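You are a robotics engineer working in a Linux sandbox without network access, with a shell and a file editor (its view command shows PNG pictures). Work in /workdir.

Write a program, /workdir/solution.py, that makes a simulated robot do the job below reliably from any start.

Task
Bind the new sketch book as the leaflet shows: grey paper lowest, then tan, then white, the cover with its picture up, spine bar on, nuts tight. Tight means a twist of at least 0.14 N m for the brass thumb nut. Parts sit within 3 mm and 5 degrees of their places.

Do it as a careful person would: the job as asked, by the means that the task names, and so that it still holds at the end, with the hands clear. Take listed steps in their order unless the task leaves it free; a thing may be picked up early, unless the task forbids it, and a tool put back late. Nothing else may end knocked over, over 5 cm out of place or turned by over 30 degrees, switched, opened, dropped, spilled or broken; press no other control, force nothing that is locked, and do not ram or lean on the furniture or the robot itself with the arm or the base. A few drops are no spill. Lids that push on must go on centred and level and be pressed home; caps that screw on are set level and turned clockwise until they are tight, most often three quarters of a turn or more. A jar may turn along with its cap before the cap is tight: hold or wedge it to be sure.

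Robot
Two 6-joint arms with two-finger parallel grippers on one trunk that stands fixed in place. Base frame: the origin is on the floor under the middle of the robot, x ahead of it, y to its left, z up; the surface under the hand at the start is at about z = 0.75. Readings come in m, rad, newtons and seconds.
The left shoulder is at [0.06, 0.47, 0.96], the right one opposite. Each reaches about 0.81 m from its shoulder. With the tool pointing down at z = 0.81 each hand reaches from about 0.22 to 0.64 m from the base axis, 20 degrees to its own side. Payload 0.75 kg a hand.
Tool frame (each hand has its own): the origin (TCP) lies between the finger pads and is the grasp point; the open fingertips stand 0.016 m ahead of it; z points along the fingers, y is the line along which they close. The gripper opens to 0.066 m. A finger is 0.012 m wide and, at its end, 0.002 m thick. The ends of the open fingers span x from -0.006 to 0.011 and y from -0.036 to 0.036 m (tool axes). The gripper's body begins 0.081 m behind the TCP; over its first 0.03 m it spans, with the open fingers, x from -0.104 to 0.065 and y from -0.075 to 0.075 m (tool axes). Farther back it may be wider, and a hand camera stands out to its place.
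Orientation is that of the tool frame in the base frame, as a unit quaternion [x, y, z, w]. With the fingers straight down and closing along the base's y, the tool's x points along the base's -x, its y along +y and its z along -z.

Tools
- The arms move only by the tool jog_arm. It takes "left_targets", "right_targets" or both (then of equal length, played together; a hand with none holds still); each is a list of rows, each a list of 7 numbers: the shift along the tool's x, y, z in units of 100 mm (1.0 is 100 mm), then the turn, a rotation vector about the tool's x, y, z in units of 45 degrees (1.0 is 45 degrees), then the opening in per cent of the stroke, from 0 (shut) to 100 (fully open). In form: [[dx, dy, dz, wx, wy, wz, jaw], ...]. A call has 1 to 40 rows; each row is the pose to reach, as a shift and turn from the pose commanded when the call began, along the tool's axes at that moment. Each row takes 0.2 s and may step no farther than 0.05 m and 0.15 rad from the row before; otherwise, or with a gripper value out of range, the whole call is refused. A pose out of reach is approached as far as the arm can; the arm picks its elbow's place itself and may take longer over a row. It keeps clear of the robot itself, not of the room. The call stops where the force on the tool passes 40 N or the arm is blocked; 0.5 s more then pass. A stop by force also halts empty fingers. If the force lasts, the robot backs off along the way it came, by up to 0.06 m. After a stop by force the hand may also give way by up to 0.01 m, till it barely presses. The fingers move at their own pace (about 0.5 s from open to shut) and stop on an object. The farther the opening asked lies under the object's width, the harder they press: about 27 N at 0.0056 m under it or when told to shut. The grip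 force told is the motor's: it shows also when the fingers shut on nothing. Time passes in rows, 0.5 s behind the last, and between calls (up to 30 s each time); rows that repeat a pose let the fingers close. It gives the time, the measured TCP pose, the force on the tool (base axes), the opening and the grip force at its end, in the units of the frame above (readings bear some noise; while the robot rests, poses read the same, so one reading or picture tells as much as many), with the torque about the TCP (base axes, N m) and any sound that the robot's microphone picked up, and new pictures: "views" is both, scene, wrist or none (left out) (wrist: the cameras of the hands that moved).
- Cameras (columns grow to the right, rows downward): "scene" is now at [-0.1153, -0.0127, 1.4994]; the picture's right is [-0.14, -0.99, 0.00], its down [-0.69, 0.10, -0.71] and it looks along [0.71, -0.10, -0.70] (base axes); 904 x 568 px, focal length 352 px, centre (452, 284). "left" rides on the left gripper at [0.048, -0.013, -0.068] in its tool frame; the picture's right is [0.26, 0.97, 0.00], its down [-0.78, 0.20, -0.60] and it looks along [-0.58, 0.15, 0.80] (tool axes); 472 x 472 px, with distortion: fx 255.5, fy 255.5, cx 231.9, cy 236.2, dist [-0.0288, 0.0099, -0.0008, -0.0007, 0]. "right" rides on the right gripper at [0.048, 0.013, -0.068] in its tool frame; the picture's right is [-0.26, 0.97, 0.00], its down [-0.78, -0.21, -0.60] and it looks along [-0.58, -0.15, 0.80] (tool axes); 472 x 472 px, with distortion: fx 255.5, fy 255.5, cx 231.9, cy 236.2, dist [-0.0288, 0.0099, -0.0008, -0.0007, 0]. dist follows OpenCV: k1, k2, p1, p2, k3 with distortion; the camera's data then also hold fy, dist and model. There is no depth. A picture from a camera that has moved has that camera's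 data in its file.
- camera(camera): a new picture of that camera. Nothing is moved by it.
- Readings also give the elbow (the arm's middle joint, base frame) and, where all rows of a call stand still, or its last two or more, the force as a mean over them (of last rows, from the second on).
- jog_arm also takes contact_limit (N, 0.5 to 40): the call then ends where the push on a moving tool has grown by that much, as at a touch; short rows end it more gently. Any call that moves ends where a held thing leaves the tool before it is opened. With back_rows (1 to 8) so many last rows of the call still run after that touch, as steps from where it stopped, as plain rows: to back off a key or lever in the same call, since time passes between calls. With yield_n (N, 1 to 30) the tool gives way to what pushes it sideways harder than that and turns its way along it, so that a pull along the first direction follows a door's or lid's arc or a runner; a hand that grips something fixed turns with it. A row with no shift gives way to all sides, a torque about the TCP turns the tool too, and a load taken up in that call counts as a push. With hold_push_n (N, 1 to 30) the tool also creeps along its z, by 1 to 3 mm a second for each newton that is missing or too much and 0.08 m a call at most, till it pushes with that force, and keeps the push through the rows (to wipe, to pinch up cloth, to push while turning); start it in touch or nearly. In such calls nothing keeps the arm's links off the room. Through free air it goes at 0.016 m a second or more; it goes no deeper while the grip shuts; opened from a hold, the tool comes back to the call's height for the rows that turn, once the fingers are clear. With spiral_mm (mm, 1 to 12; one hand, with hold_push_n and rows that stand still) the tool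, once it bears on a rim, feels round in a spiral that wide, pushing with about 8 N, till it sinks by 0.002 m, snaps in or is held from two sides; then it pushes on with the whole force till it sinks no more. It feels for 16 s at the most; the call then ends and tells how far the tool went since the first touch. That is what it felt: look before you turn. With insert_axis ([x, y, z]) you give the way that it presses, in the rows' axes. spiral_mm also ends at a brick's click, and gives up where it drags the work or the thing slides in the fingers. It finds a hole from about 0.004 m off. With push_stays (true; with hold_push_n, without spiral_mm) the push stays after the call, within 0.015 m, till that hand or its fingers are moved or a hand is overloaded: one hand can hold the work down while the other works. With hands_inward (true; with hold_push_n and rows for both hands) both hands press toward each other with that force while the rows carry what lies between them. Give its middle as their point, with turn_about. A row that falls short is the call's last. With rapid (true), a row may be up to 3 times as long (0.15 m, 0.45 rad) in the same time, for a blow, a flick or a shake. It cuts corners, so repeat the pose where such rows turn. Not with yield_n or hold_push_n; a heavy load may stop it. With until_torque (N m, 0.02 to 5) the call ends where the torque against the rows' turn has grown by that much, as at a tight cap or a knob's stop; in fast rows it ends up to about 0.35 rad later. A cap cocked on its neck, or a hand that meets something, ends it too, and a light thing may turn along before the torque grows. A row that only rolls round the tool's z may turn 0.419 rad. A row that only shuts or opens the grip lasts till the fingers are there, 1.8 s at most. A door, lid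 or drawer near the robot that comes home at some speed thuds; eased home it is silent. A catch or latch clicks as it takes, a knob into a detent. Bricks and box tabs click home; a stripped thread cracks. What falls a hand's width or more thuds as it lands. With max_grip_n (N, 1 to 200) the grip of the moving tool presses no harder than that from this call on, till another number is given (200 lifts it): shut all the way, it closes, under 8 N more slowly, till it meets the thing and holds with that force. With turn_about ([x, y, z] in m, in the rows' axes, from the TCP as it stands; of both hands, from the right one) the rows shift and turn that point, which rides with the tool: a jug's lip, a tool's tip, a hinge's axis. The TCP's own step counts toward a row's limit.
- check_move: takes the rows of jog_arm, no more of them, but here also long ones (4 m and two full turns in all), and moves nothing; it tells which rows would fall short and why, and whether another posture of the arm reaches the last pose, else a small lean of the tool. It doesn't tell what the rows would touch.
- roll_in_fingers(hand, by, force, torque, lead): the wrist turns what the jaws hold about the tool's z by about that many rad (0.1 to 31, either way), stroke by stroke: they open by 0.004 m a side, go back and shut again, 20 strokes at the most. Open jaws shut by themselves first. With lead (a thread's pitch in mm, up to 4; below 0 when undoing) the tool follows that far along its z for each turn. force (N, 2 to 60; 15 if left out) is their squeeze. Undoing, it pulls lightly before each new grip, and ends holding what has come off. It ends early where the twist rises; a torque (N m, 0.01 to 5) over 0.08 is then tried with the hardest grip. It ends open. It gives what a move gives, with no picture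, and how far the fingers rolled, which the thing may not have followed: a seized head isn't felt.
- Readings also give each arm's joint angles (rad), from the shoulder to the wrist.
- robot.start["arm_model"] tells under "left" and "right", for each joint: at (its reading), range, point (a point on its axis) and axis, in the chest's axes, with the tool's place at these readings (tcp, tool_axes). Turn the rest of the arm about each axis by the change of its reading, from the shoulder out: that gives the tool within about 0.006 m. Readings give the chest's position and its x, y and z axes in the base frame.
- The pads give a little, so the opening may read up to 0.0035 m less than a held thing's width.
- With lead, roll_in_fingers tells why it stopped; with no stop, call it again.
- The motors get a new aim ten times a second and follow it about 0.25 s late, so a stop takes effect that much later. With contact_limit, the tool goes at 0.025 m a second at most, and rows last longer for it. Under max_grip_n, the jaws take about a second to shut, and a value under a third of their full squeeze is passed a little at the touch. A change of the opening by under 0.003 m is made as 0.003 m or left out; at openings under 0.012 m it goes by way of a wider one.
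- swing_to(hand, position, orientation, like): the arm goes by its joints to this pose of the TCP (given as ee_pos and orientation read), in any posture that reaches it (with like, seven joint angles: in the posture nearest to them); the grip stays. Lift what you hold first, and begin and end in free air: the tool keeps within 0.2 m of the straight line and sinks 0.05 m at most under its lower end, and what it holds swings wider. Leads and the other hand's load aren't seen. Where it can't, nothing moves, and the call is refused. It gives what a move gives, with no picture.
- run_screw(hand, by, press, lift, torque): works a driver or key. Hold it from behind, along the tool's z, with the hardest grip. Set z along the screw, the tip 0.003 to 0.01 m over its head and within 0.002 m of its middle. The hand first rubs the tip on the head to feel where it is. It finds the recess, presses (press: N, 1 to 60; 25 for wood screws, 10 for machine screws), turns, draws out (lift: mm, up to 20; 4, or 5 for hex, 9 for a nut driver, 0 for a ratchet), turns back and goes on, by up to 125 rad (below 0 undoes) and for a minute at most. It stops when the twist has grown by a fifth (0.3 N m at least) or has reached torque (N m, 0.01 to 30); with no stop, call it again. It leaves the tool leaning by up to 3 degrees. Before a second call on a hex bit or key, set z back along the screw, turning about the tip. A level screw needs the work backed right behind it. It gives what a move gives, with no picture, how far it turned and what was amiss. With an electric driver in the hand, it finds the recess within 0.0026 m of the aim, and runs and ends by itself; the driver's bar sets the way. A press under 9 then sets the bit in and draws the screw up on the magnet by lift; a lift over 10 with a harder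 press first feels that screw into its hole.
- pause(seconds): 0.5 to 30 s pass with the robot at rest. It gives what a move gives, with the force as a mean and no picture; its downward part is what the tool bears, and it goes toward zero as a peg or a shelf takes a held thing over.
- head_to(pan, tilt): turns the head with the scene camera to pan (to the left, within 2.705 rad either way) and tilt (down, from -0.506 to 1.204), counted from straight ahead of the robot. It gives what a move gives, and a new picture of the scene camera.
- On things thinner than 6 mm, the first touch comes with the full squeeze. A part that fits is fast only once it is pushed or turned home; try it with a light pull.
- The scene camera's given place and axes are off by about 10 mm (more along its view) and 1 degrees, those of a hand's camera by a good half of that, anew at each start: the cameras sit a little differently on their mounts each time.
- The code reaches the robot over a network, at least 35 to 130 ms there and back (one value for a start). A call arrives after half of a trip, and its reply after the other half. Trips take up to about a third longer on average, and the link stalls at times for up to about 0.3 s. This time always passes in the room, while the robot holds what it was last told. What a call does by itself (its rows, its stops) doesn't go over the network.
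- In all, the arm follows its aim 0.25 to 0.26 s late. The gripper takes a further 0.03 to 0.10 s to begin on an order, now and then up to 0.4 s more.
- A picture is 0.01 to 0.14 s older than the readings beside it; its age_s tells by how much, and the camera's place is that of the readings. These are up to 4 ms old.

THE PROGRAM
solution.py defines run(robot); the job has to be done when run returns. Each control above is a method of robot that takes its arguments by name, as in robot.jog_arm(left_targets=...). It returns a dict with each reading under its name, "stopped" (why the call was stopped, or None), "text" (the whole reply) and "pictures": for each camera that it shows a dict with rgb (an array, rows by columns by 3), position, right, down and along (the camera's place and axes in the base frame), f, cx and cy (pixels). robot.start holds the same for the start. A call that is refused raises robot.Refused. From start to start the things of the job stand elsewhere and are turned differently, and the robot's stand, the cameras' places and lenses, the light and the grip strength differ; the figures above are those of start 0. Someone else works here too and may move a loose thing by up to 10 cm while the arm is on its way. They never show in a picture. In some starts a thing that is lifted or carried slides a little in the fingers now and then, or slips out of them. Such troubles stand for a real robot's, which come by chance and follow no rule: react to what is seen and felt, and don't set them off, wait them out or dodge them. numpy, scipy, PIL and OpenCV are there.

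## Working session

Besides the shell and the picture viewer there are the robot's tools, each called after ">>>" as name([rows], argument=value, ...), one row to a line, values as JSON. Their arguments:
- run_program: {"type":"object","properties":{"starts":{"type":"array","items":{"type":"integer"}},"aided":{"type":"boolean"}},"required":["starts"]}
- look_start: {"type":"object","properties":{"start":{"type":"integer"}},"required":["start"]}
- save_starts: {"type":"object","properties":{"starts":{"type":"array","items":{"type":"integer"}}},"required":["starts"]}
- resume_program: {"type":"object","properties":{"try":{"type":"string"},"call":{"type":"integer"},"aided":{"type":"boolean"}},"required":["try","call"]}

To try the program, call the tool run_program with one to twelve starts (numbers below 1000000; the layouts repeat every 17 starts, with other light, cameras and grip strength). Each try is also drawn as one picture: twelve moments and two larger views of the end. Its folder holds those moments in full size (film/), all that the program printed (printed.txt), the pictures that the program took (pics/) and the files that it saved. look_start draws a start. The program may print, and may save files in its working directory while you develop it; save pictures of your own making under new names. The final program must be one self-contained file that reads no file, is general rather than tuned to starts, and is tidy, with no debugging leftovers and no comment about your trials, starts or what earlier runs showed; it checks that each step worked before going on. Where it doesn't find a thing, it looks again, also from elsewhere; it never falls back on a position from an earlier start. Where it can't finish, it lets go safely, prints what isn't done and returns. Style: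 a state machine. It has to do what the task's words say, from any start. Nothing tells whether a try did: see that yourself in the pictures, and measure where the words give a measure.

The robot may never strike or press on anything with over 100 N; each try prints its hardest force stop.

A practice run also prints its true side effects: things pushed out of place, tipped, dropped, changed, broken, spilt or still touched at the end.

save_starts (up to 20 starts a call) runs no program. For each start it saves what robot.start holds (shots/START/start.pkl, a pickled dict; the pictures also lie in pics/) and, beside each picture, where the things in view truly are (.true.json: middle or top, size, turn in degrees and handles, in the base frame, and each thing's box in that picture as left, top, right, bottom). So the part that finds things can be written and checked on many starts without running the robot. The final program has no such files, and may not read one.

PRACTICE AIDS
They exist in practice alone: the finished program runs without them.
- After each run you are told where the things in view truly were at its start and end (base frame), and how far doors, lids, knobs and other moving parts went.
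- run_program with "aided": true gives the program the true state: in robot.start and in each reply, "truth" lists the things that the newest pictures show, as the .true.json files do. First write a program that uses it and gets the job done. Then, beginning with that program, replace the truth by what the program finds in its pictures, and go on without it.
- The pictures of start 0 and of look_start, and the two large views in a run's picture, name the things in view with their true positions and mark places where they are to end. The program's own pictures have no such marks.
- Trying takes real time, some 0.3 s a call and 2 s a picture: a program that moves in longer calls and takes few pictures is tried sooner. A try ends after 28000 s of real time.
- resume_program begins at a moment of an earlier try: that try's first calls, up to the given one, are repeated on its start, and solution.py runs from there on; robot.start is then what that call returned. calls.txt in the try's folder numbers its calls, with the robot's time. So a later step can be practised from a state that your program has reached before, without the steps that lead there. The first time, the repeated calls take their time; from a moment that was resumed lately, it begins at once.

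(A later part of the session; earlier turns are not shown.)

```bash
cd /workdir && sed -n 1,480p solution.py
```

```text
"""Binds the sketch book.

The right hand takes the three papers and the cover from the rack and threads them onto the posts, while the left
hand's camera watches. The left hand then puts the spine bar on, and fetches and screws down the three thumb nuts.
All places are measured in the hands' pictures, from the board that the jig stands on.
"""
import functools
import itertools
import math
from collections import Counter
from dataclasses import dataclass, field

import cv2
import numpy as np
from scipy.spatial import ConvexHull
from scipy.spatial.transform import Rotation

# ---------------------------------------------------------------- geometry
# Poses are 4 x 4 matrices. A twist is [shift, rotation vector].

X, Y, Z = np.eye(3)
DEG = math.pi / 180
inv = np.linalg.inv
norm = np.linalg.norm


def pose(p=(0, 0, 0), R=np.eye(3)):
    T = np.eye(4)
    T[:3, :3], T[:3, 3] = R, p
    return T


def rot(v):
    return Rotation.from_rotvec(np.array(v, float)).as_matrix()


def rotvec(R):
    return Rotation.from_matrix(R[:3, :3]).as_rotvec()


def turned(axis, degrees):
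    return pose(R=rot(np.asarray(axis) * degrees * DEG))


def shifted(x=0.0, y=0.0, z=0.0):
    return pose((x, y, z))


def from_twist(v):
    return pose(v[:3], rot(v[3:]))


def to_twist(T):
    return np.r_[T[:3, 3], rotvec(T)]


def apply(T, points):
    return np.asarray(points) @ T[:3, :3].T + T[:3, 3]


def unit(v):
    return v / (norm(v, axis=-1, keepdims=True) + 1e-12)


def upright(R):
    """The rotation nearest to a matrix."""
    U, _, V = np.linalg.svd(R)
    return U @ V


def heading(T):
    """Degrees by which a pose is turned about the vertical."""
    return math.atan2(T[1, 0], T[0, 0]) / DEG


def lean(T):
    """Degrees between a pose's z and the vertical."""
    return math.acos(np.clip(T[2, 2], -1, 1)) / DEG


def level(T, z=None):
    """A pose without its lean."""
    return shifted(T[0, 3], T[1, 3], T[2, 3] if z is None else z) @ turned(Z, heading(T))


def spread(shift, degrees):
    """Standard deviations of a twist, as the columns of a matrix."""
    sigma = np.r_[np.ones(3) * shift, np.ones(3) * degrees * DEG]
    return np.diag(sigma)[:, sigma > 0]


def adjoint(T):
    """Carries a twist from the frame T into the frame that T is given in."""
    A = np.zeros((6, 6))
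    A[:3, :3] = A[3:, 3:] = T[:3, :3]
    A[:3, 3:] = np.cross(T[:3, 3], T[:3, :3].T).T
    return A


# ------------------------------------------------------------------ vision
# Things are found by fitting the edges of their models to a picture.

OPPONENT = np.array([[1 / 3, 1 / 3, 1 / 3], [2.0, -2.0, 0], [0.6, 0.6, -1.2]], np.float32)
SHADING = np.array([45, 8, 8])      # how much of a step in these three may be due to light alone


@dataclass
class Solid:
    """A box, or a cylinder along its z, with round holes along its z."""
    place: np.ndarray
    size: tuple
    colour: tuple
    round: bool = False
    holes: tuple = ()

    def at(self, T):
        return Solid(T @ self.place, self.size, self.colour, self.round, self.holes)

    def hit(self, rays):
        """Depth at which rays from the origin meet the solid, and the face's normal."""
        R, half = self.place[:3, :3], np.array(self.size) / 2
        eye, d = -self.place[:3, 3] @ R, rays @ R + 1e-12
        a, b = (-half - eye) / d, (half - eye) / d
        enter, leave = np.minimum(a, b), np.maximum(a, b)
        if self.round:
            dd, de = (d[:, :2] ** 2).sum(1), d[:, :2] @ eye[:2]
            square = de ** 2 - dd * (eye[:2] @ eye[:2] - half[0] ** 2)
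            root = np.sqrt(np.abs(square)) * np.sign(square)
            enter[:, :2], leave[:, :2] = ((-de - root) / dd)[:, None], ((-de + root) / dd)[:, None]
        depth = enter.max(1)
        depth[(depth > leave.min(1)) | (depth < 0)] = np.inf
        return depth, R.T[enter.argmax(1)]

    def distance(self, points):
        """How far points lie outside the solid's box."""
        beyond = np.abs(apply(inv(self.place), points)) - np.array(self.size) / 2
        return norm(np.maximum(beyond, 0), axis=1) + np.minimum(beyond.max(1), 0)

    def lowest(self):
        """The height of a cylinder's lowest point."""
        return self.place[2, 3] - (self.size[0] * norm(self.place[2, :2]) + self.size[2] * abs(self.place[2, 2])) / 2

    def outline(self, eye, step=0.0007):
        """Points along the edges that an eye may see, their directions, and which are rims of holes."""
        half = np.array(self.size) / 2
        eye = apply(inv(self.place), eye)
        lines, rings = [], [(x, y, math.copysign(half[2], eye[2]), r, True) for x, y, r in self.holes]
        if self.round:
            rings += [(0, 0, z, half[0], False) for z in (-half[2], half[2])]
            wide = math.acos(min(1, half[0] / (norm(eye[:2]) + 1e-9)))
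            for a in math.atan2(eye[1], eye[0]) + np.array([-wide, wide]):
                lines.append((half * [math.cos(a), math.sin(a), 0], 2))
        else:
            for k in range(3):
                for signs in ((1, 1), (1, -1), (-1, 1), (-1, -1)):
                    middle = half * np.insert(signs, k, 0)
                    if ((eye - middle) * middle > 0).any():
                        lines.append((middle, k))
        points, ways, rims = [], [], []
        for middle, k in lines:
            s = np.arange(step - half[k], half[k], step)
            points.append(middle + s[:, None] * np.eye(3)[k])
            ways.append(np.tile(np.eye(3)[k] * step, (len(s), 1)))
            rims.append(np.zeros(len(s), bool))
        for x, y, z, r, rim in rings:
            a = np.arange(0, 2 * math.pi, step / r)
            points.append(np.c_[x + r * np.cos(a), y + r * np.sin(a), 0 * a + z])
            ways.append(np.c_[-np.sin(a), np.cos(a), 0 * a] * step)
            rims.append(np.full(len(a), rim))
        if not points:
            return np.zeros((0, 3)), np.zeros((0, 3)), np.zeros(0, bool)
        return apply(self.place, np.vstack(points)), np.vstack(ways) @ self.place[:3, :3].T, np.concatenate(rims)


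def block(x, y, z, colour):
    """An upright box between pairs of limits."""
    limits = np.array([x, y, z], float)
    return Solid(pose(limits.mean(1)), tuple(np.abs(limits[:, 1] - limits[:, 0])), colour)


def placed(T, solids):
    return [s.at(T) for s in solids]


def cast(solids, rays, up):
    """Depth, colour and light for rays from the origin. Side faces get less light."""
    depth, light = np.full(len(rays), np.inf), np.ones(len(rays))
    colour = np.full((len(rays), 3), np.nan)
    for solid in solids:
        d, normal = solid.hit(rays)
        near = d < depth
        depth[near], colour[near], light[near] = d[near], solid.colour, 0.8 + 0.2 * np.abs(normal[near] @ up)
    return depth, colour, light


def ground(solids, places):
    """The height of the highest solid at each place (x, y); -inf where there is none."""
    places = np.reshape(places, (-1, 2))
    rays = np.c_[places / 1000, np.full(len(places), -1.0)]
    return 1000 - cast(placed(shifted(z=-1000), solids), rays, Z)[0]


class View:
    """A picture with its lens and the camera's pose. `mask` marks what the hand's own fingers hide."""

    def __init__(self, picture):
        self.rgb = np.asarray(picture["rgb"])
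        self.focal = np.array([picture["f"], picture.get("fy", picture["f"])])
        self.centre = np.array([picture["cx"], picture["cy"]], float)
        self.dist = np.array(picture.get("dist", np.zeros(5)), float)
        self.pose = pose(picture["position"], upright(np.c_[picture["right"], picture["down"], picture["along"]]))
        self.mask = np.zeros(self.rgb.shape[:2], np.uint8)
        self._blurred = {}

    def project(self, points):
        z = np.maximum(points[..., 2], 1e-4)
        x, y = points[..., 0] / z, points[..., 1] / z
        k1, k2, p1, p2, k3 = self.dist
        r = np.minimum(x * x + y * y, 3)
        g = 1 + r * (k1 + r * (k2 + r * k3))
        return np.stack([x * g + 2 * p1 * x * y + p2 * (r + 2 * x * x),
                         y * g + p1 * (r + 2 * y * y) + 2 * p2 * x * y], -1) * self.focal + self.centre

    def rays(self, pixels):
        pixels = np.asarray(pixels, float)
        rays = np.concatenate([(pixels - self.centre) / self.focal, np.ones(pixels.shape[:-1] + (1,))], -1)
        for _ in range(3):
            rays[..., :2] += (pixels - self.project(rays)) / self.focal
        return rays

    def shows(self, pixels, margin=4):
        limit = np.array(self.mask.shape[::-1]) - 1
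        u = np.clip(np.rint(pixels), 0, limit).astype(int)
        return ((pixels > margin) & (pixels < limit - margin)).all(-1) & (self.mask[u[..., 1], u[..., 0]] == 0)

    def colours(self, pixels, blur=0.7):
        """Brightness and two colour differences at pixels."""
        if blur not in self._blurred:
            self._blurred[blur] = cv2.GaussianBlur(self.rgb.astype(np.float32) @ OPPONENT.T, (0, 0), blur)
        grid = pixels.reshape(len(pixels), -1, 2).astype(np.float32)
        values = cv2.remap(self._blurred[blur], grid, None, cv2.INTER_LINEAR, borderMode=cv2.BORDER_REPLICATE)
        return values.reshape(pixels.shape[:-1] + (3,))


class Edges:
    """The edges that a model at T (in the camera's frame) should show among other solids."""

    def __init__(self, view, T, model, others, spacing, reach=1.5):
        self.view = view
        parts = [solid.outline(inv(T)[:3, 3]) for solid in model]
        points, ways, rims = (np.concatenate(column) for column in zip(*parts))
        owner = np.concatenate([np.full(len(part[0]), k) for k, part in enumerate(parts)])
        seen = apply(T, points)
        pixels = view.project(seen)
        along = view.project(apply(T, points + ways)) - pixels
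        inside = view.shows(pixels) & (seen[:, 2] > 0.01)
        dense = np.where(rims | np.array([solid.round for solid in model])[owner], 2.5, 1.0)
        keep = np.flatnonzero(np.diff(np.floor(np.cumsum(norm(along, axis=1) * inside * dense) / spacing), prepend=0))
        seen, pixels, normals = seen[keep], pixels[keep], unit(along[keep]) @ [[0, 1], [-1, 0]]
        rays = np.vstack([seen / seen[:, 2:], view.rays(pixels + reach * normals), view.rays(pixels - reach * normals)])
        depth, colour, light = cast(placed(T, model) + list(others), rays, view.pose[2, :3])
        colour, light = colour.reshape(3, -1, 3), light.reshape(3, -1, 1)
        contrast = (colour[1] * light[1] - colour[2] * light[2]) @ OPPONENT.T
        contrast = np.nan_to_num(contrast - np.clip(contrast, -SHADING, SHADING)) * ~rims[keep, None]
        good = (depth[:len(keep)] > seen[:, 2] - 0.0005) & ((colour[1] != colour[2]).any(1) | rims[keep])
        self.points, self.normals, self.contrast = points[keep][good], normals[good], contrast[good]
        self.owner, self.rims = owner[keep][good], rims[keep][good]
        self.sure = norm(self.contrast, axis=1)
        self.weight = np.where(self.rims, 1.0, np.clip(self.sure / 40, 0.35, 1))

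    def response(self, steps):
        """How far steps in colour across the edges go the way that is expected, if one is."""
        shape = (-1,) + (1,) * (steps.ndim - 2)
        signed, any_way = (steps * unit(self.contrast).reshape(shape + (3,))).sum(-1), 0.7 * norm(steps, axis=-1)
        return np.where(self.sure.reshape(shape) > 12, np.maximum(signed, np.minimum(2 * signed, any_way)), any_way)

    def score(self, T, twists, reach):
        """How well the picture agrees with the model moved by each of many twists."""
        R = T[:3, :3] @ Rotation.from_rotvec(twists[:, 3:]).as_matrix()
        seen = np.einsum("hij,nj->nhi", R, self.points, optimize=True) + apply(T, twists[:, :3])
        pixels = self.view.project(seen.astype(np.float32))
        side = reach * self.normals[:, None]
        steps = self.view.colours(pixels + side, reach / 2) - self.view.colours(pixels - side, reach / 2)
        agreement = np.clip(self.response(steps) / (20 + 0.5 * self.sure[:, None]), -0.5, 1)
        return self.weight @ (agreement * self.view.shows(pixels, 0)) / self.weight.sum()

    def measure(self, T, reach):
        """Where the picture has each edge, within `reach` pixels across it, and how strongly."""
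        pixels = self.view.project(apply(T, self.points))
        offsets = np.arange(-reach - 1, reach + 1.01, 0.5)
        across = pixels[:, None] + offsets[:, None] * self.normals[:, None]
        along = (self.normals @ [[0, 1], [-1, 0]])[:, None] * np.where(self.rims, 0.3, 1.2)[:, None, None]
        profile = sum(self.view.colours(across + k * along) for k in (-1, 0, 1)) / 3
        slope = self.response(profile[:, 2:] - profile[:, :-2])
        a, b, c, offsets = slope[:, :-2], slope[:, 1:-1], slope[:, 2:], offsets[2:-2]
        merit = np.maximum(b, 0) * (b > a) * (b >= c) * np.exp(-0.5 * (offsets / reach) ** 2)
        best = np.arange(len(pixels)), merit.argmax(1)
        offset = offsets[best[1]] + 0.25 * (a - c)[best] / np.minimum((a - 2 * b + c)[best], -1e-6)
        return pixels + offset[:, None] * self.normals, b[best] * (merit[best] > 0)

    def misfit(self, T, found):
        return ((self.view.project(apply(T, self.points)) - found) * self.normals).sum(1)

    def slopes(self, T):
        """Change of each edge's place across itself for a twist in the model's frame."""
        seen = apply(T, self.points)
        base = self.view.project(seen)
        g = np.stack([((self.view.project(seen + 1e-6 * axis) - base) * self.normals).sum(1) / 1e-6
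                      for axis in T[:3, :3].T], 1)
        return np.c_[g, np.cross(self.points, g)]


@dataclass
class Fit:
    place: np.ndarray          # of the model, in the camera's frame
    share: float = 0.0         # of the expected edges that were found
    count: int = 0
    cost: float = 0.0          # squared distance from the guess, in standard deviations
    information: np.ndarray = field(default_factory=lambda: np.zeros((6, 6)))

    @property
    def merit(self):
        return self.share * min(1.0, self.count / 25) - 0.003 * self.cost


def refine(view, model, others, guess, sigma, z, reaches, spacing):
    """Draws the model's edges onto those of the picture. Its pose is guess @ twist(sigma @ z)."""
    fit = Fit(guess)
    for step, reach in enumerate(reaches):
        T = guess @ from_twist(sigma @ z)
        if step % 2 == 0:
            edges = Edges(view, T, model, others, spacing)
            if len(edges.points) < 8:
                return fit, z
        found, strength = edges.measure(T, reach)
        trust = np.clip((strength - 2) / 8, 0, 1)
        for _ in range(3):
            back = np.eye(6)
            back[:3, :3] = rot(sigma[3:] @ z).T
            misfit, slopes = edges.misfit(T, found), edges.slopes(T)
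            weight = trust / (1 + (misfit / (0.4 * reach)) ** 2) ** 2
            J = slopes @ back @ sigma
            z = z - np.linalg.solve(J.T @ (J * weight[:, None]) + np.eye(len(z)), J.T @ (weight * misfit) + z)
            T = guess @ from_twist(sigma @ z)
        good = trust * (np.abs(edges.misfit(T, found)) < 0.9)
        fit = Fit(T, np.average(good, weights=edges.weight), int(good.sum()), z @ z, slopes.T @ (slopes * weight[:, None]))
    return fit, z


def distinct(z, count, apart):
    """The first few of ranked hypotheses that differ from each other."""
    chosen = []
    while len(z) and len(chosen) < count:
        chosen.append(z[0])
        z = z[norm((z - z[0]) @ apart.T, axis=1) > 1]
    return np.array(chosen)


def locate(view, model, others, guess, sigma, samples=1500, spacing=5):
    """Finds a model near a guess of its pose in the camera's frame; sigma spans the doubt about it."""
    rng = np.random.default_rng(0)
    best = np.zeros((1, sigma.shape[1]))
    starts = list(best)
    if samples:
        z = 1.2 * rng.normal(size=(samples, sigma.shape[1]))
        for reach, scatter in ((6, 0.3), (4, 0.15), (3, 0.08), (2, 0.0)):
            T = guess @ from_twist(sigma @ best[0] * (reach < 4))
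            edges = Edges(view, T, model, others, 3 * spacing, min(reach, 3))
            if len(edges.points) < 5:
                break
            score = edges.score(guess, z @ sigma.T, reach) - 0.003 * (z * z).sum(1)
            pixels = np.linalg.qr(edges.slopes(T) @ sigma / math.sqrt(len(edges.points)), mode="r")
            best = distinct(z[np.argsort(-score)], max(10, samples // 200) if scatter else 4, pixels / max(reach, 3))
            z = np.vstack([best, best[rng.integers(len(best), size=samples // 2)]
                           + scatter * rng.normal(size=(samples // 2, sigma.shape[1]))])
        starts += list(best[:4])
    trials = [refine(view, model, others, guess, sigma, z, (5, 4, 3, 2), 2 * spacing) for z in starts]
    z = max(trials, key=lambda trial: trial[0].merit)[1]
    return refine(view, model, others, guess, sigma, z, (3, 2, 2, 2), spacing)[0]


def find(view, model, scenery, guess, sigma, samples=600, spacing=5):
    """As locate, with all poses in the frame that the camera's pose is given in."""
    back = inv(view.pose)
    fit = locate(view, model, placed(back, scenery), back @ guess, sigma, samples, spacing)
    fit.place = view.pose @ fit.place
    return fit


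# ------------------------------------------------------------------ the kit
# The board's frame: origin on the board's top under the middle of the jig,
# x away from the robot, y towards the posts, z up.

WOOD, BEECH, WALNUT = (165, 148, 112), (160, 122, 88), (120, 82, 65)
DARK, BRASS, RUBBER = (50, 50, 56), (150, 115, 30), (45, 45, 45)

TABLE_Z, BACK_Z, WALL_Z, TIP_Z = -0.012, 0.027, 0.0315, 0.060
POST_X, POST_Y, POST_R, HOLE_R = (-0.047, 0.0, 0.047), 0.081, 0.0024, 0.0033
RACK_X, RACK_Z, SLOTS_Y = -0.010, 0.005, (-0.205, -0.250, -0.2935, -0.340)
RACK_PLAY = spread([0.002, 0.002, 0.003], [1, 0.7, 0.7])

BOARD = [
    block((-0.170, 0.350), (-0.385, 0.315), (TABLE_Z, 0), WOOD),
    block((-0.0762, 0.0762), (-0.0494, 0.1033), (0, 0.024), BEECH),
    block((-0.0763, 0.0763), (0.0955, 0.1037), (0.024, WALL_Z), BEECH),
    *(block((s * 0.0685, s * 0.0763), (-0.048, 0.1037), (0.024, WALL_Z), BEECH) for s in (-1, 1)),
    *(block((x - 0.005, x + 0.005), (0.150, 0.200), (0, 0.010), BEECH) for x in (-0.034, 0.014)),
]
TABLE = block((-0.20, 0.60), (-1.2, 0.6), (-0.04, TABLE_Z), (155, 162, 165))
LEAFLET = Solid(shifted(0.155, -0.035) @ turned(Y, 23.5) @ shifted(0.001, 0, 0.145), (0.002, 0.42, 0.29), (195, 195, 198))
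SURROUNDINGS = [
    TABLE, LEAFLET,
    *(block((x - 0.0067, x + 0.0067), (-0.3535, -0.1915), (0, 0.031), WALNUT) for x in (-0.0335, 0.0135)),
    # the jig's inner faces lie in shadow
    block((-0.0684, 0.0684), (0.0952, 0.0954), (0.024, WALL_Z), DARK),
    *(block((s * 0.0682, s * 0.0684), (-0.048, 0.0954), (0.024, WALL_Z), DARK) for s in (-1, 1)),
    block((-0.0684, 0.0684), (-0.048, 0.0954), (0.024, 0.0242), DARK),
]
BACK_COVER = block((-0.0675, 0.0675), (-0.095, 0.095), (0.024, BACK_Z), DARK)


def posts(low, high, places=POST_X):
    return [Solid(shifted(x, POST_Y, (low + high) / 2), (2 * POST_R, 2 * POST_R, high - low), BRASS, True)
            for x in places]


@dataclass
class Part:
    """A flat part with three holes. Its frame: origin under the middle hole, z up, x along the holes."""
    name: str
    size: tuple
    colour: tuple
    hole_y: float              # of the holes, from the part's middle
    grip: tuple = ()           # of the fingers on a plate: how far from its edge, and y from its holes

    @property
    def solid(self):
        holes = tuple((x, self.hole_y, HOLE_R) for x in POST_X)
        return Solid(shifted(0, -self.hole_y, self.size[2] / 2), self.size, self.colour, holes=holes)

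    @property
    def hold(self):
        """The tool's pose on a plate: by its faces, at the edge that is nearest to the robot."""
        way = rot(Z * -63 * DEG) @ Y
        return pose((self.grip[0] - self.size[0] / 2, self.grip[1], self.size[2] / 2), np.c_[np.cross(Z, way), Z, way])

    def in_rack(self, slot_y):
        above_foot = self.size[1] / 2 - self.hole_y
        return shifted(RACK_X, slot_y - self.size[2] / 2, RACK_Z + above_foot) @ turned(X, -90)


GREY = Part("grey paper", (0.131, 0.186, 0.005), (130, 132, 140), 0.079, (0.016, -0.125))
TAN = Part("tan paper", (0.131, 0.186, 0.005), (170, 138, 88), 0.079, (0.016, -0.125))
WHITE = Part("white paper", (0.131, 0.186, 0.005), (195, 195, 193), 0.079, (0.016, -0.125))
COVER = Part("front cover", (0.135, 0.190, 0.003), DARK, 0.081, (0.026, -0.140))
BAR = Part("spine bar", (0.135, 0.024, 0.008), WALNUT, 0.0)
PICTURE = block((-0.0357, 0.0357), (-0.1435, -0.0434), (0.003, 0.0034), (190, 200, 210))    # in the cover's frame
PLATES = (GREY, TAN, WHITE, COVER)
PARTS = (*PLATES, BAR)

# The nut's frame: origin in its middle, z towards its closed top.
NUT = [Solid(shifted(z=0.0021), (0.0198, 0.0198, 0.0076), BRASS, True, ((0, 0, 0.0094),)),
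       Solid(shifted(z=-0.00385), (0.0128, 0.0128, 0.0043), BRASS, True, ((0, 0, 0.0028),))]
NUT_RESTS = {0: 0.006, 40: 0.009, 85: 0.010, 180: 0.006}    # how a nut can lie: its lean -> height of its middle


class Finger:
    """One finger in the tool's frame, as a convex solid with three edges that show well."""
    CORNERS = np.array([[0.0092, 0, 0.016], [-0.0006, 0, 0.016], [-0.0189, 0.0049, -0.035],
                        [0.0092, 0.002, 0.016], [0.0149, 0.0139, -0.012], [0.0200, 0.0246, -0.037],
                        [0.0200, 0.0051, -0.037], [-0.0189, 0.0246, -0.035]])
    round, colour = False, RUBBER

    def __init__(self, corners):
        self.corners = corners

    @classmethod
    def pair(cls, width):
        return [cls((cls.CORNERS + [0, width / 2, 0]) * [1, side, 1]) for side in (-1, 1)]
```

```bash
cd /workdir && sed -n 481,960p solution.py
```

```text
    def at(self, T):
        return Finger(apply(T, self.corners))

    def hit(self, rays):
        planes = ConvexHull(self.corners).equations
        towards = rays @ planes[:, :3].T + 1e-12
        reach = -planes[:, 3] / towards
        depth = np.where(towards < 0, reach, 0).max(1)
        depth[depth > np.where(towards > 0, reach, np.inf).min(1)] = np.inf
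        return depth, np.zeros_like(rays)

    def outline(self, eye, step=0.0005):
        points, ways = [], []
        for a, b in self.corners[[[0, 1], [1, 2], [3, 4]]]:
            s = np.arange(2 * step, norm(b - a) - 2 * step, step)
            points.append(a + s[:, None] * unit(b - a))
            ways.append(np.tile(unit(b - a) * step, (len(s), 1)))
        return np.vstack(points), np.vstack(ways), np.zeros(sum(map(len, points)), bool)


@functools.cache
def hand_skin(width):
    """Points on the outside of the fingers, the camera, the gripper's body and the wrist, in the tool's frame."""
    share = np.linspace(0, 1, 12)[:, None]
    points = [a + share * (b - a) for finger in Finger.pair(width) for a, b in itertools.combinations(finger.corners, 2)]
    for x, y, z in (((-0.025, 0.025), width / 2 + 0.03, (-0.055, -0.045)), ((-0.03, 0.03), width / 2 + 0.04, (-0.081, -0.06)),
                    ((0.03, 0.065), 0.03, (-0.111, -0.057)), ((-0.04, 0.04), 0.075, (-0.111, -0.081)),
                    ((-0.108, 0), 0.04, (-0.17, -0.078)), ((-0.14, -0.11), 0.04, (-0.18, -0.10)),
                    ((-0.04, 0.04), 0.04, (-0.24, -0.111))):
        axes = [np.linspace(low, high, 2 + int((high - low) / 0.012)) for low, high in (x, (-y, y), z)]
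        points.append(np.stack(np.meshgrid(*axes), -1).reshape(-1, 3))
    return np.vstack(points)


# ------------------------------------------------------------------ the arms

UPPER_ARM, FOREARM, WRIST = np.array([0.05955, 0, 0.3]), 0.3, 0.1998
LOW = np.array([-3.0, -1.78, 0.06, -3.0, -1.80, -3.0])
HIGH = np.array([3.0, 1.20, 3.05, 3.0, 2.15, 3.0])
ADAPTATION = np.array([0.3, 0.5, 0.5, 0.2, 0.2, 0.2])
REACH = 0.588      # from the shoulder to the wrist, short of the stretched arm
STROKE = 0.066
DOWN = turned(Y, 180)
WRIST_DOWN = np.array([0, 0, 1.5, 0, 1.5, 0])            # the posture for work from above
WRIST_UP = np.array([0.8, 0, 2.5, 1.0, -0.6, -0.6])      # the right arm's posture with a plate


class Trouble(Exception):
    """A step didn't work."""


def forward(q):
    """The tool's pose from the shoulder."""
    upper = rot(Z * q[0]) @ rot(Y * q[1])
    fore = upper @ rot(Y * q[2])
    R = fore @ rot(Z * q[3]) @ rot(Y * q[4]) @ rot(Z * q[5])
    return pose(upper @ UPPER_ARM + fore[:, 2] * FOREARM + R[:, 2] * WRIST, R)


def backward(T, near):
    """The joint angles for a pose from the shoulder, elbow up, or None."""
    w = T[:3, 3] - T[:3, 2] * WRIST
    upper, kink = norm(UPPER_ARM), math.atan2(UPPER_ARM[0], UPPER_ARM[2])
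    cosine = (w @ w - upper ** 2 - FOREARM ** 2) / (2 * upper * FOREARM)
    if abs(cosine) > 0.995:
        return None
    bend = math.acos(cosine)
    waist = math.atan2(w[1], w[0])
    lift = (math.atan2(norm(w[:2]), w[2]) - kink
            - math.atan2(FOREARM * math.sin(bend), upper + FOREARM * cosine))
    M = (rot(Z * waist) @ rot(Y * (lift + bend + kink))).T @ T[:3, :3]
    both = [np.array([waist, lift, bend + kink, math.atan2(s * M[1, 2], s * M[0, 2]),
                      s * math.acos(np.clip(M[2, 2], -1, 1)), math.atan2(s * M[2, 1], -s * M[2, 0])])
            for s in (1, -1)]
    return min(both, key=lambda q: np.abs(q - near)[:5].sum())


def loads(q):
    """Lever arms of the arm's weight at the shoulder, the elbow and the wrist."""
    wrist = forward(q)[:2, 2] @ [math.cos(q[0]), math.sin(q[0])]
    elbow = 0.3 * math.sin(q[1] + q[2]) + 0.06 * wrist
    return np.array([0.474 * math.sin(q[1] + 0.196) + elbow, elbow, wrist])


def dead_band(q):
    """By how much a resting joint's command exceeds its reading: the middle and half the width."""
    shoulder, elbow, _ = loads(q)
    return (np.array([0, -0.037 * shoulder - 0.003, -0.017 * elbow, 0, 0, 0]),
            np.array([0.0025, 0.005 + 0.024 * abs(shoulder), 0.003 + 0.008 * abs(elbow), 0.002, 0.003, 0.003]))


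def between(A, B, step, turn):
    """Poses along the straight way from A to B, without A."""
    twist = to_twist(inv(A) @ B)
    n = max(1, math.ceil(max(norm(twist[:3]) / step, norm(twist[3:]) / turn)))
    return [A @ from_twist(twist * k / n) for k in range(1, n + 1)]


class Link:
    """The robot with its newest readings."""

    def __init__(self, robot):
        self.robot, self.now = robot, dict(robot.start)

    def call(self, name, **arguments):
        try:
            reply = getattr(self.robot, name)(**arguments)
        except self.robot.Refused as refusal:
            raise Trouble(f"{name} was refused: {refusal}")
        self.now.update(reply)
        return reply

    def view(self, camera):
        return View(self.call("camera", camera=camera)["pictures"][camera])


class Hand:
    """One arm. It is moved in the board's frame and learns its own errors from its camera.

    The errors are a Kalman filter's state: the joints' offsets, their sag, the
    board's place and the camera's seat.
    """
    JOINTS, SAG, BOARD, SEAT = slice(0, 6), slice(6, 9), slice(9, 15), slice(15, 21)

    def __init__(self, link, side):
        self.link, self.side = link, side
        s = 1 if side == "left" else -1
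        self.signs = np.array([-s, 1, 1, -s, 1, -s])
        self.shoulder = shifted(0.06, 0.47 * s, 0.96)
        along, right = np.array([-0.5764, 0.153 * s, 0.8027]), np.array([0.2562 * s, 0.9666, 0])
        self.seat = pose((0.0476, -0.0127 * s, -0.068), upright(np.c_[right, np.cross(along, right), along]))
        self.opening = self.width       # what the fingers are told with every move
        self.forget_command()
        self.start_afresh()

    def start_afresh(self):
        self.board, self.errors = np.eye(4), np.zeros(21)
        self.lost = 0                   # pictures in a row in which it hasn't found the board
        self.doubt = np.diag(np.r_[np.array([0.5, 0.7, 0.7, 1.2, 1.2, 3.5, 0.5, 0.5, 0.3]) * DEG,
                                   0.015, 0.015, 0.003, np.array([0.15, 0.15, 1.2]) * DEG,
                                   0.004, 0.004, 0.006, np.full(3, 0.35 * DEG)] ** 2)

    # ---- where it is

    @property
    def angles(self):
        return np.array(self.link.now[self.side + "_joint angles"])[[0, 1, 3, 4, 5, 6]] * self.signs

    @property
    def width(self):
        return self.link.now[self.side + "_grip_width"]

    @property
    def jaw(self):
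        return float(np.clip(self.opening / STROKE * 100, 0, 100))

    def holds(self, width, within=0.003):
        return self.link.now[self.side + "_finger_force"] > 3 and abs(self.width + 0.0007 - width) < min(within, width * 0.6)

    @property
    def twist(self):
        """The torque with which the tool turns something clockwise."""
        return -self.tool[:3, 2] @ self.link.now[self.side + "_torque"]

    def bent(self, q, errors):
        return errors[self.JOINTS] + np.insert(errors[self.SAG] * loads(q), [0, 2, 3], 0)

    def root(self, errors):
        return inv(self.board @ from_twist(errors[self.BOARD])) @ self.shoulder

    def tool_at(self, q, errors):
        return self.root(errors) @ forward(q + self.bent(q, errors))

    @property
    def tool(self):
        return self.tool_at(self.angles, self.errors)

    @property
    def mount(self):
        return self.seat @ from_twist(self.errors[self.SEAT])

    @property
    def camera(self):
        return self.tool @ self.mount

    def solve(self, T, near=WRIST_DOWN, roll=None):
        """The readings at which the tool truly has the pose T (but for its roll, if given), or None."""
        q = backward(inv(self.root(self.errors)) @ T, near)
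        if q is None:
            return None
        q = q - self.bent(q, self.errors)
        q[5] = (q[5] + math.pi) % (2 * math.pi) - math.pi if roll is None else roll
        return q if (q > LOW).all() and (q < HIGH).all() else None

    def stretch(self, T):
        """How far the wrist is from the shoulder with the tool at T."""
        return norm(T[:3, 3] - T[:3, 2] * WRIST - self.root(self.errors)[:3, 3])

    def within_reach(self, T):
        """The pose T, leaning back towards the shoulder as far as the arm needs."""
        axis = unit(np.cross(T[:3, 3] - self.root(self.errors)[:3, 3], Z))
        leaning = (pose(T[:3, 3], rot(axis * degrees * DEG) @ T[:3, :3]) for degrees in range(45))
        return next((U for U in leaning if self.stretch(U) < REACH), T)

    def outwards(self, place):
        """The heading from the shoulder to a place, in degrees."""
        x, y = place[:2] - self.root(self.errors)[:2, 3]
        return math.atan2(y, x) / DEG

    def fits(self, T, obstacles, width, room=0.0015):
        """Whether the arm reaches T from above and the hand has room there."""
        q = self.solve(T)
        if self.stretch(T) > REACH or q is None or np.minimum(q - LOW, HIGH - q)[3:].min() < 0.3:
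            return False
        points = apply(T, hand_skin(width))
        return all(solid.distance(points).min() > room for solid in obstacles)

    # ---- what it sees

    def look(self):
        view = self.link.view(self.side)
        view.pose = self.camera
        for finger in placed(inv(self.mount), Finger.pair(self.width)):
            corners = finger.corners[:, :2] / np.maximum(finger.corners[:, 2:], 0.004) * view.focal + view.centre
            tip = corners[:2].mean(0)
            outline = np.vstack([corners, tip + 4 * (corners[[2, 5]] - tip)])
            cv2.fillConvexPoly(view.mask, cv2.convexHull(outline.astype(np.int32)), 1)
        view.mask = cv2.dilate(view.mask, np.ones((9, 9), np.uint8))
        return view

    def _slopes(self, predict):
        T = predict(self.errors)
        return T, np.array([to_twist(inv(T) @ predict(self.errors + 1e-5 * e)) / 1e-5 for e in np.eye(21)]).T

    def _learn(self, view, model, others, predict, samples, least):
        """Locates a model whose pose in the camera's frame depends on the errors, and updates these."""
        guess, J = self._slopes(predict)
        noise = spread(0.0003, 0.05) ** 2
        fit = locate(view, model, others, guess, np.linalg.cholesky(2 * J @ self.doubt @ J.T + 5 * noise), samples)
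        if fit.share < least or fit.count < 40:
            return None
        before, information = self.errors.copy(), fit.information @ inv(np.eye(6) + noise @ fit.information)
        for _ in range(2):
            T, J = self._slopes(predict)
            doubt = inv(inv(self.doubt) + J.T @ information @ J)
            miss = to_twist(inv(T) @ fit.place) + J @ (self.errors - before)
            self.errors = before + doubt @ J.T @ information @ miss
        self.doubt = doubt
        return fit

    def learn_seat(self, view, scenery):
        """Finds the camera's seat from the fingers' edges."""
        mask, view.mask = view.mask, np.zeros_like(view.mask)
        fit = self._learn(view, Finger.pair(self.width), placed(inv(view.pose), scenery),
                          lambda errors: inv(self.seat @ from_twist(errors[self.SEAT])), 3000, 0.6)
        view.mask = mask
        return fit is not None

    def learn_place(self, view, model, scenery, samples=600):
        """Finds the hand's true pose from a picture of things whose place on the board is known."""
        q, camera, doubt = self.angles, view.pose, self.doubt.copy()

        def predict(errors):
            return inv(self.tool_at(q, errors) @ self.seat @ from_twist(errors[self.SEAT])) @ camera

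        for samples, least in ((samples, 0.4), (4000, 0.55)):
            fit = self._learn(view, placed(inv(camera), model), placed(inv(camera), scenery), predict, samples, least)
            if fit:
                view.pose, self.lost = camera @ inv(fit.place), 0
                return
            self.doubt_board(0.01)
        self.doubt = doubt
        self.lost += 1

    def doubt_board(self, shift):
        """Allows for the loose board having been pushed."""
        self.doubt[self.BOARD, self.BOARD] += np.diag([shift, shift, 0, 0, 0, 2 * shift]) ** 2

    # ---- how it moves

    def play(self, commands):
        """Sends joint commands as rows. Returns why the move was stopped, or None."""
        path = [self.command]
        for q in commands:
            for n in itertools.count(1):
                leg = np.linspace(path[-1], q, n + 1)
                steps = np.array([to_twist(inv(forward(a)) @ forward(b)) for a, b in zip(leg, leg[1:])])
                if max(norm(steps[:, :3], axis=1).max() / 0.045, norm(steps[:, 3:], axis=1).max() / 0.135,
                       np.abs(leg[1] - leg[0]).max() / 0.2) <= 1:
                    break
            path += list(leg[1:])
        for first in range(1, len(path), 40):
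            chunk, back = path[first:first + 40], inv(forward(self.command))
            rows = [[*map(float, to_twist(back @ forward(q)) * np.repeat([10, 4 / math.pi], 3)), self.jaw]
                    for q in chunk]
            stopped = self.link.call("jog_arm", **{self.side + "_targets": rows})["stopped"]
            self.doubt[self.JOINTS, self.JOINTS] += np.diag(np.minimum(np.abs(chunk[-1] - self.command), 0.1) * 0.02) ** 2
            self.command = chunk[-1]
            if stopped:
                self.forget_command()
                return stopped
        return None

    def forget_command(self):
        """Reckons the robot's command anew from the readings, after the robot has changed it by itself."""
        self.command = self.angles + dead_band(self.angles)[0]
        self.long_moves = 0
        self.slack = np.zeros((2, 6))      # what each joint needs beyond its dead band, going down and going up

    def drive(self, path):
        """Goes through joint angles, with each command set beyond the joint's friction."""
        travel = np.ptp([self.angles, *path], axis=0)
        self.slack *= np.exp(-travel / 0.3)
        commands, last, lead, way = [], self.angles, self.command - self.angles, np.zeros(6, int)
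        for q in path:
            moves = np.abs(q - last) > 0.0014
            way = np.where(moves, np.sign(q - last), way).astype(int)
            middle, half = dead_band(q)
            lead = np.where(way == 0, lead, middle + way * half + np.where(way > 0, *self.slack[::-1]))
            last = np.where(moves, q, last)
            commands.append(last + lead)
        stopped = self.play(commands)
        if stopped:
            return stopped
        short = (last - self.angles) * (way != 0)
        if np.abs(short).max() > 0.1:
            self.forget_command()
        elif travel.max() > 0.15:
            self.long_moves += 1
            drift = short * max(0.15, 1 / (self.long_moves + 0.3))
            self.command, short = self.command - drift, short - drift
        self.slack = np.clip(self.slack + short * np.where([way < 0, way > 0], ADAPTATION, 0.2), -0.015, 0.015)
        return None

    def plan(self, poses, step, whole=True):
        path = [self.angles]
        for here, goal in zip([self.tool, *poses], poses):
            for T in between(here, goal, step, step * 3.3):
                q = self.solve(T, path[-1])
                if q is None and whole:
                    raise Trouble(f"the {self.side} hand can't reach {np.round(T[:3, 3], 3)}")
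                path += [] if q is None else [q]
        return path[1:]

    def swing(self, T):
        """Moves the tool straight to T, while the last joint takes the way that its range leaves."""
        here, path, end = self.tool, [self.angles], self.solve(T)
        if end is None:
            raise Trouble(f"the {self.side} hand can't reach {np.round(T[:3, 3], 3)}")
        bend = unit(np.cross(here[:3, 2], T[:3, 2])) * math.acos(np.clip(here[:3, 2] @ T[:3, 2], -1, 1))
        way = T[:3, 3] - here[:3, 3]
        n = math.ceil(max(norm(way) / 0.035, (norm(bend) + abs(end[5] - path[0][5])) / 0.12, 1))
        for s in np.arange(1, n + 1) / n:
            U = pose(here[:3, 3] + s * way, rot(s * bend) @ here[:3, :3])
            q = self.solve(U, WRIST_DOWN, (1 - s) * path[0][5] + s * end[5])
            path += [] if q is None else [q]
        self.go(path[1:])

    def go(self, path):
        stopped = self.drive(path)
        if stopped:
            raise Trouble(f"the {self.side} arm was stopped: {stopped}")

    def move(self, *poses, step=0.035):
        """Moves the tool along straight lines through poses."""
        self.go(self.plan(poses, step))

    def withdraw(self, *poses, step=0.02):
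        """As move, but only as far as the arm reaches."""
        self.go(self.plan(poses, step, whole=False))

    def settle(self, T, within=0.001, tries=3):
        """Corrects the pose until the tool is at T."""
        for _ in range(tries):
            miss = to_twist(inv(self.tool) @ T)
            if norm(miss[:3]) < within and norm(miss[3:]) < 8 * within:
                return
            self.move(T, step=0.01)

    def lower(self, T, within, tries=4):
        """Comes down to T and corrects the pose sideways, but never upwards."""
        for _ in range(tries):
            self.move(shifted(z=np.clip(self.tool[2, 3] - T[2, 3], -0.002, 0)) @ T, step=0.008)
            miss = (self.tool - T)[:3, 3]
            if norm(miss[:2]) < within and -0.004 < miss[2] < 0.002:
                return

    def lean_down(self, shoulder, elbow, rows=1):
        """Sets the commands of two resting joints, in halves of their dead bands, so that the hand doesn't creep upwards."""
        command, (middle, half) = self.command.copy(), dead_band(self.angles)
        command[1:3] = (self.angles + middle)[1:3] + half[1:3] * [shoulder, elbow]
        self.play([command] * rows)

    def roll(self, angle, step=0.4):
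        """Turns the last joint alone."""
        n = math.ceil(abs(angle) / step)
        rows = [[0, 0, 0, 0, 0, float(angle * k / n * 4 / math.pi), self.jaw] for k in range(1, n + 1)]
        self.command = self.command + [0, 0, 0, 0, 0, angle]
        if self.link.call("jog_arm", **{self.side + "_targets": rows})["stopped"]:
            self.forget_command()

    def grip(self, opening, rows=3):
        self.opening = opening
        self.play([self.command] * rows)


# ------------------------------------------------------------------ searching

def brassiness(rgb):
    """About 0.25 for brass and under 0.1 for wood, whatever the brightness."""
    return (rgb[..., 1] - rgb[..., 2]) / (rgb.sum(-1) + 15)


def matt_colours(view, pixels):
    """Red, green and blue at a grid of pixels, with the lamp's white reflections on brass painted over."""
    rgb = view.rgb.astype(np.float32)
    brass = brassiness(rgb) > 0.15
    brightest = cv2.blur(rgb, (5, 5)).max((0, 1))
    _, labels, boxes, _ = cv2.connectedComponentsWithStats((rgb > brightest * [0.92, 0.85, 0.2]).all(2).astype(np.uint8))
    for k in np.flatnonzero((boxes[:, 4] > 20) & (boxes[:, 4] < 6000)):
        glare = labels == k
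        if brass[cv2.dilate(glare.astype(np.uint8), np.ones((7, 7))) > glare].mean() > 0.15:
            rgb[glare] = BRASS
    return cv2.remap(cv2.GaussianBlur(rgb, (0, 0), 1), pixels.astype(np.float32), None, cv2.INTER_LINEAR)


class Plan:
    """The work area as a picture shows it, redrawn from above at some height over whatever lies there."""
    CELL = 0.003
    PLACES = np.stack(np.meshgrid(np.arange(-0.21, 0.30, CELL), np.arange(-0.15, 0.52, CELL), indexing="ij"), -1)

    def __init__(self, view, scenery, height):
        z = np.maximum(ground([solid for solid in scenery if solid is not LEAFLET], self.PLACES), TABLE_Z)
        self.points = np.dstack([self.PLACES, z.reshape(self.PLACES.shape[:2]) + height])
        seen = apply(inv(view.pose), self.points)
        pixels = view.project(seen)
        self.shown = view.shows(pixels) & (seen[..., 2] > 0.02)
        depth, behind, _ = cast(placed(inv(view.pose), scenery), seen[self.shown], Z)
        rgb = matt_colours(view, pixels)
        wood = rgb[self.shown][(behind == WOOD).all(1)]
        self.shown[self.shown] = depth > 1
        self.rgb = rgb * (WOOD / np.median(wood, 0) if len(wood) > 100 else 1)

    def tint(self, weights, low, high):
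        """From 0 to 1 as a mix of red, green and blue grows from low to high, whatever the brightness."""
        return np.clip((self.rgb @ weights / (self.rgb.sum(2) + 15) - low) / (high - low), 0, 1) * self.shown

    def match(self, likeness, length, width, degrees=0):
        """How well a patch of this size, with nothing alike around it, fits at each cell."""
        reach = np.arange(-30, 31) * self.CELL
        local = np.stack(np.meshgrid(reach, reach, indexing="ij"), -1) @ turned(Z, degrees)[:2, :2]
        beyond = (np.abs(local) - [length / 2, width / 2]).max(2)
        inside, around = beyond < 0, (beyond > 0.006) & (beyond < 0.015)
        return cv2.filter2D(likeness, -1, inside / inside.sum() - around / around.sum(), borderType=cv2.BORDER_CONSTANT)


def spot_nuts(view, scenery):
    """Where a picture shows brass things of a nut's size."""
    plan = Plan(view, scenery, 0.007)
    brass = plan.tint([0, 1, -1], 0.11, 0.19)
    count, labels = cv2.connectedComponents((plan.match(brass, 0.016, 0.016) > 0.55).astype(np.uint8))
    spots = [plan.points[labels == k].mean(0) for k in range(1, count)]
    return [np.average(plan.points, (0, 1), (brass * (norm(plan.PLACES - p[:2], axis=2) < 0.018))[..., None].repeat(3, 2))
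            for p in spots]


def spot_bar(view, scenery):
    """The bar's pose as a picture shows it, or None."""
    plan = Plan(view, scenery, 0.008)
    on_jig = np.abs(plan.points[..., 2] - 0.0375) < 0.0125
    walnut = plan.tint([1, -1, 0], 0.055, 0.09) * (plan.rgb.sum(2) < 0.8 * sum(WOOD)) * ~on_jig
    ways = range(-90, 90, 6)
    scores = np.array([plan.match(walnut, *BAR.size[:2], degrees) for degrees in ways])
    way, *cell = np.unravel_index(scores.argmax(), scores.shape)
    if scores.max() < 0.4:
        return None
    guess = shifted(*plan.PLACES[tuple(cell)]) @ turned(Z, ways[way])
    under = ground(scenery, apply(guess, np.outer(np.linspace(-0.06, 0.06, 25), X))[:, :2]).max()
    fit = find(view, [BAR.solid], scenery, shifted(z=under) @ guess, spread([0.008, 0.005, 0.002], [1, 2, 3]), 2000)
    return fit.place if fit.share > 0.5 else None
```

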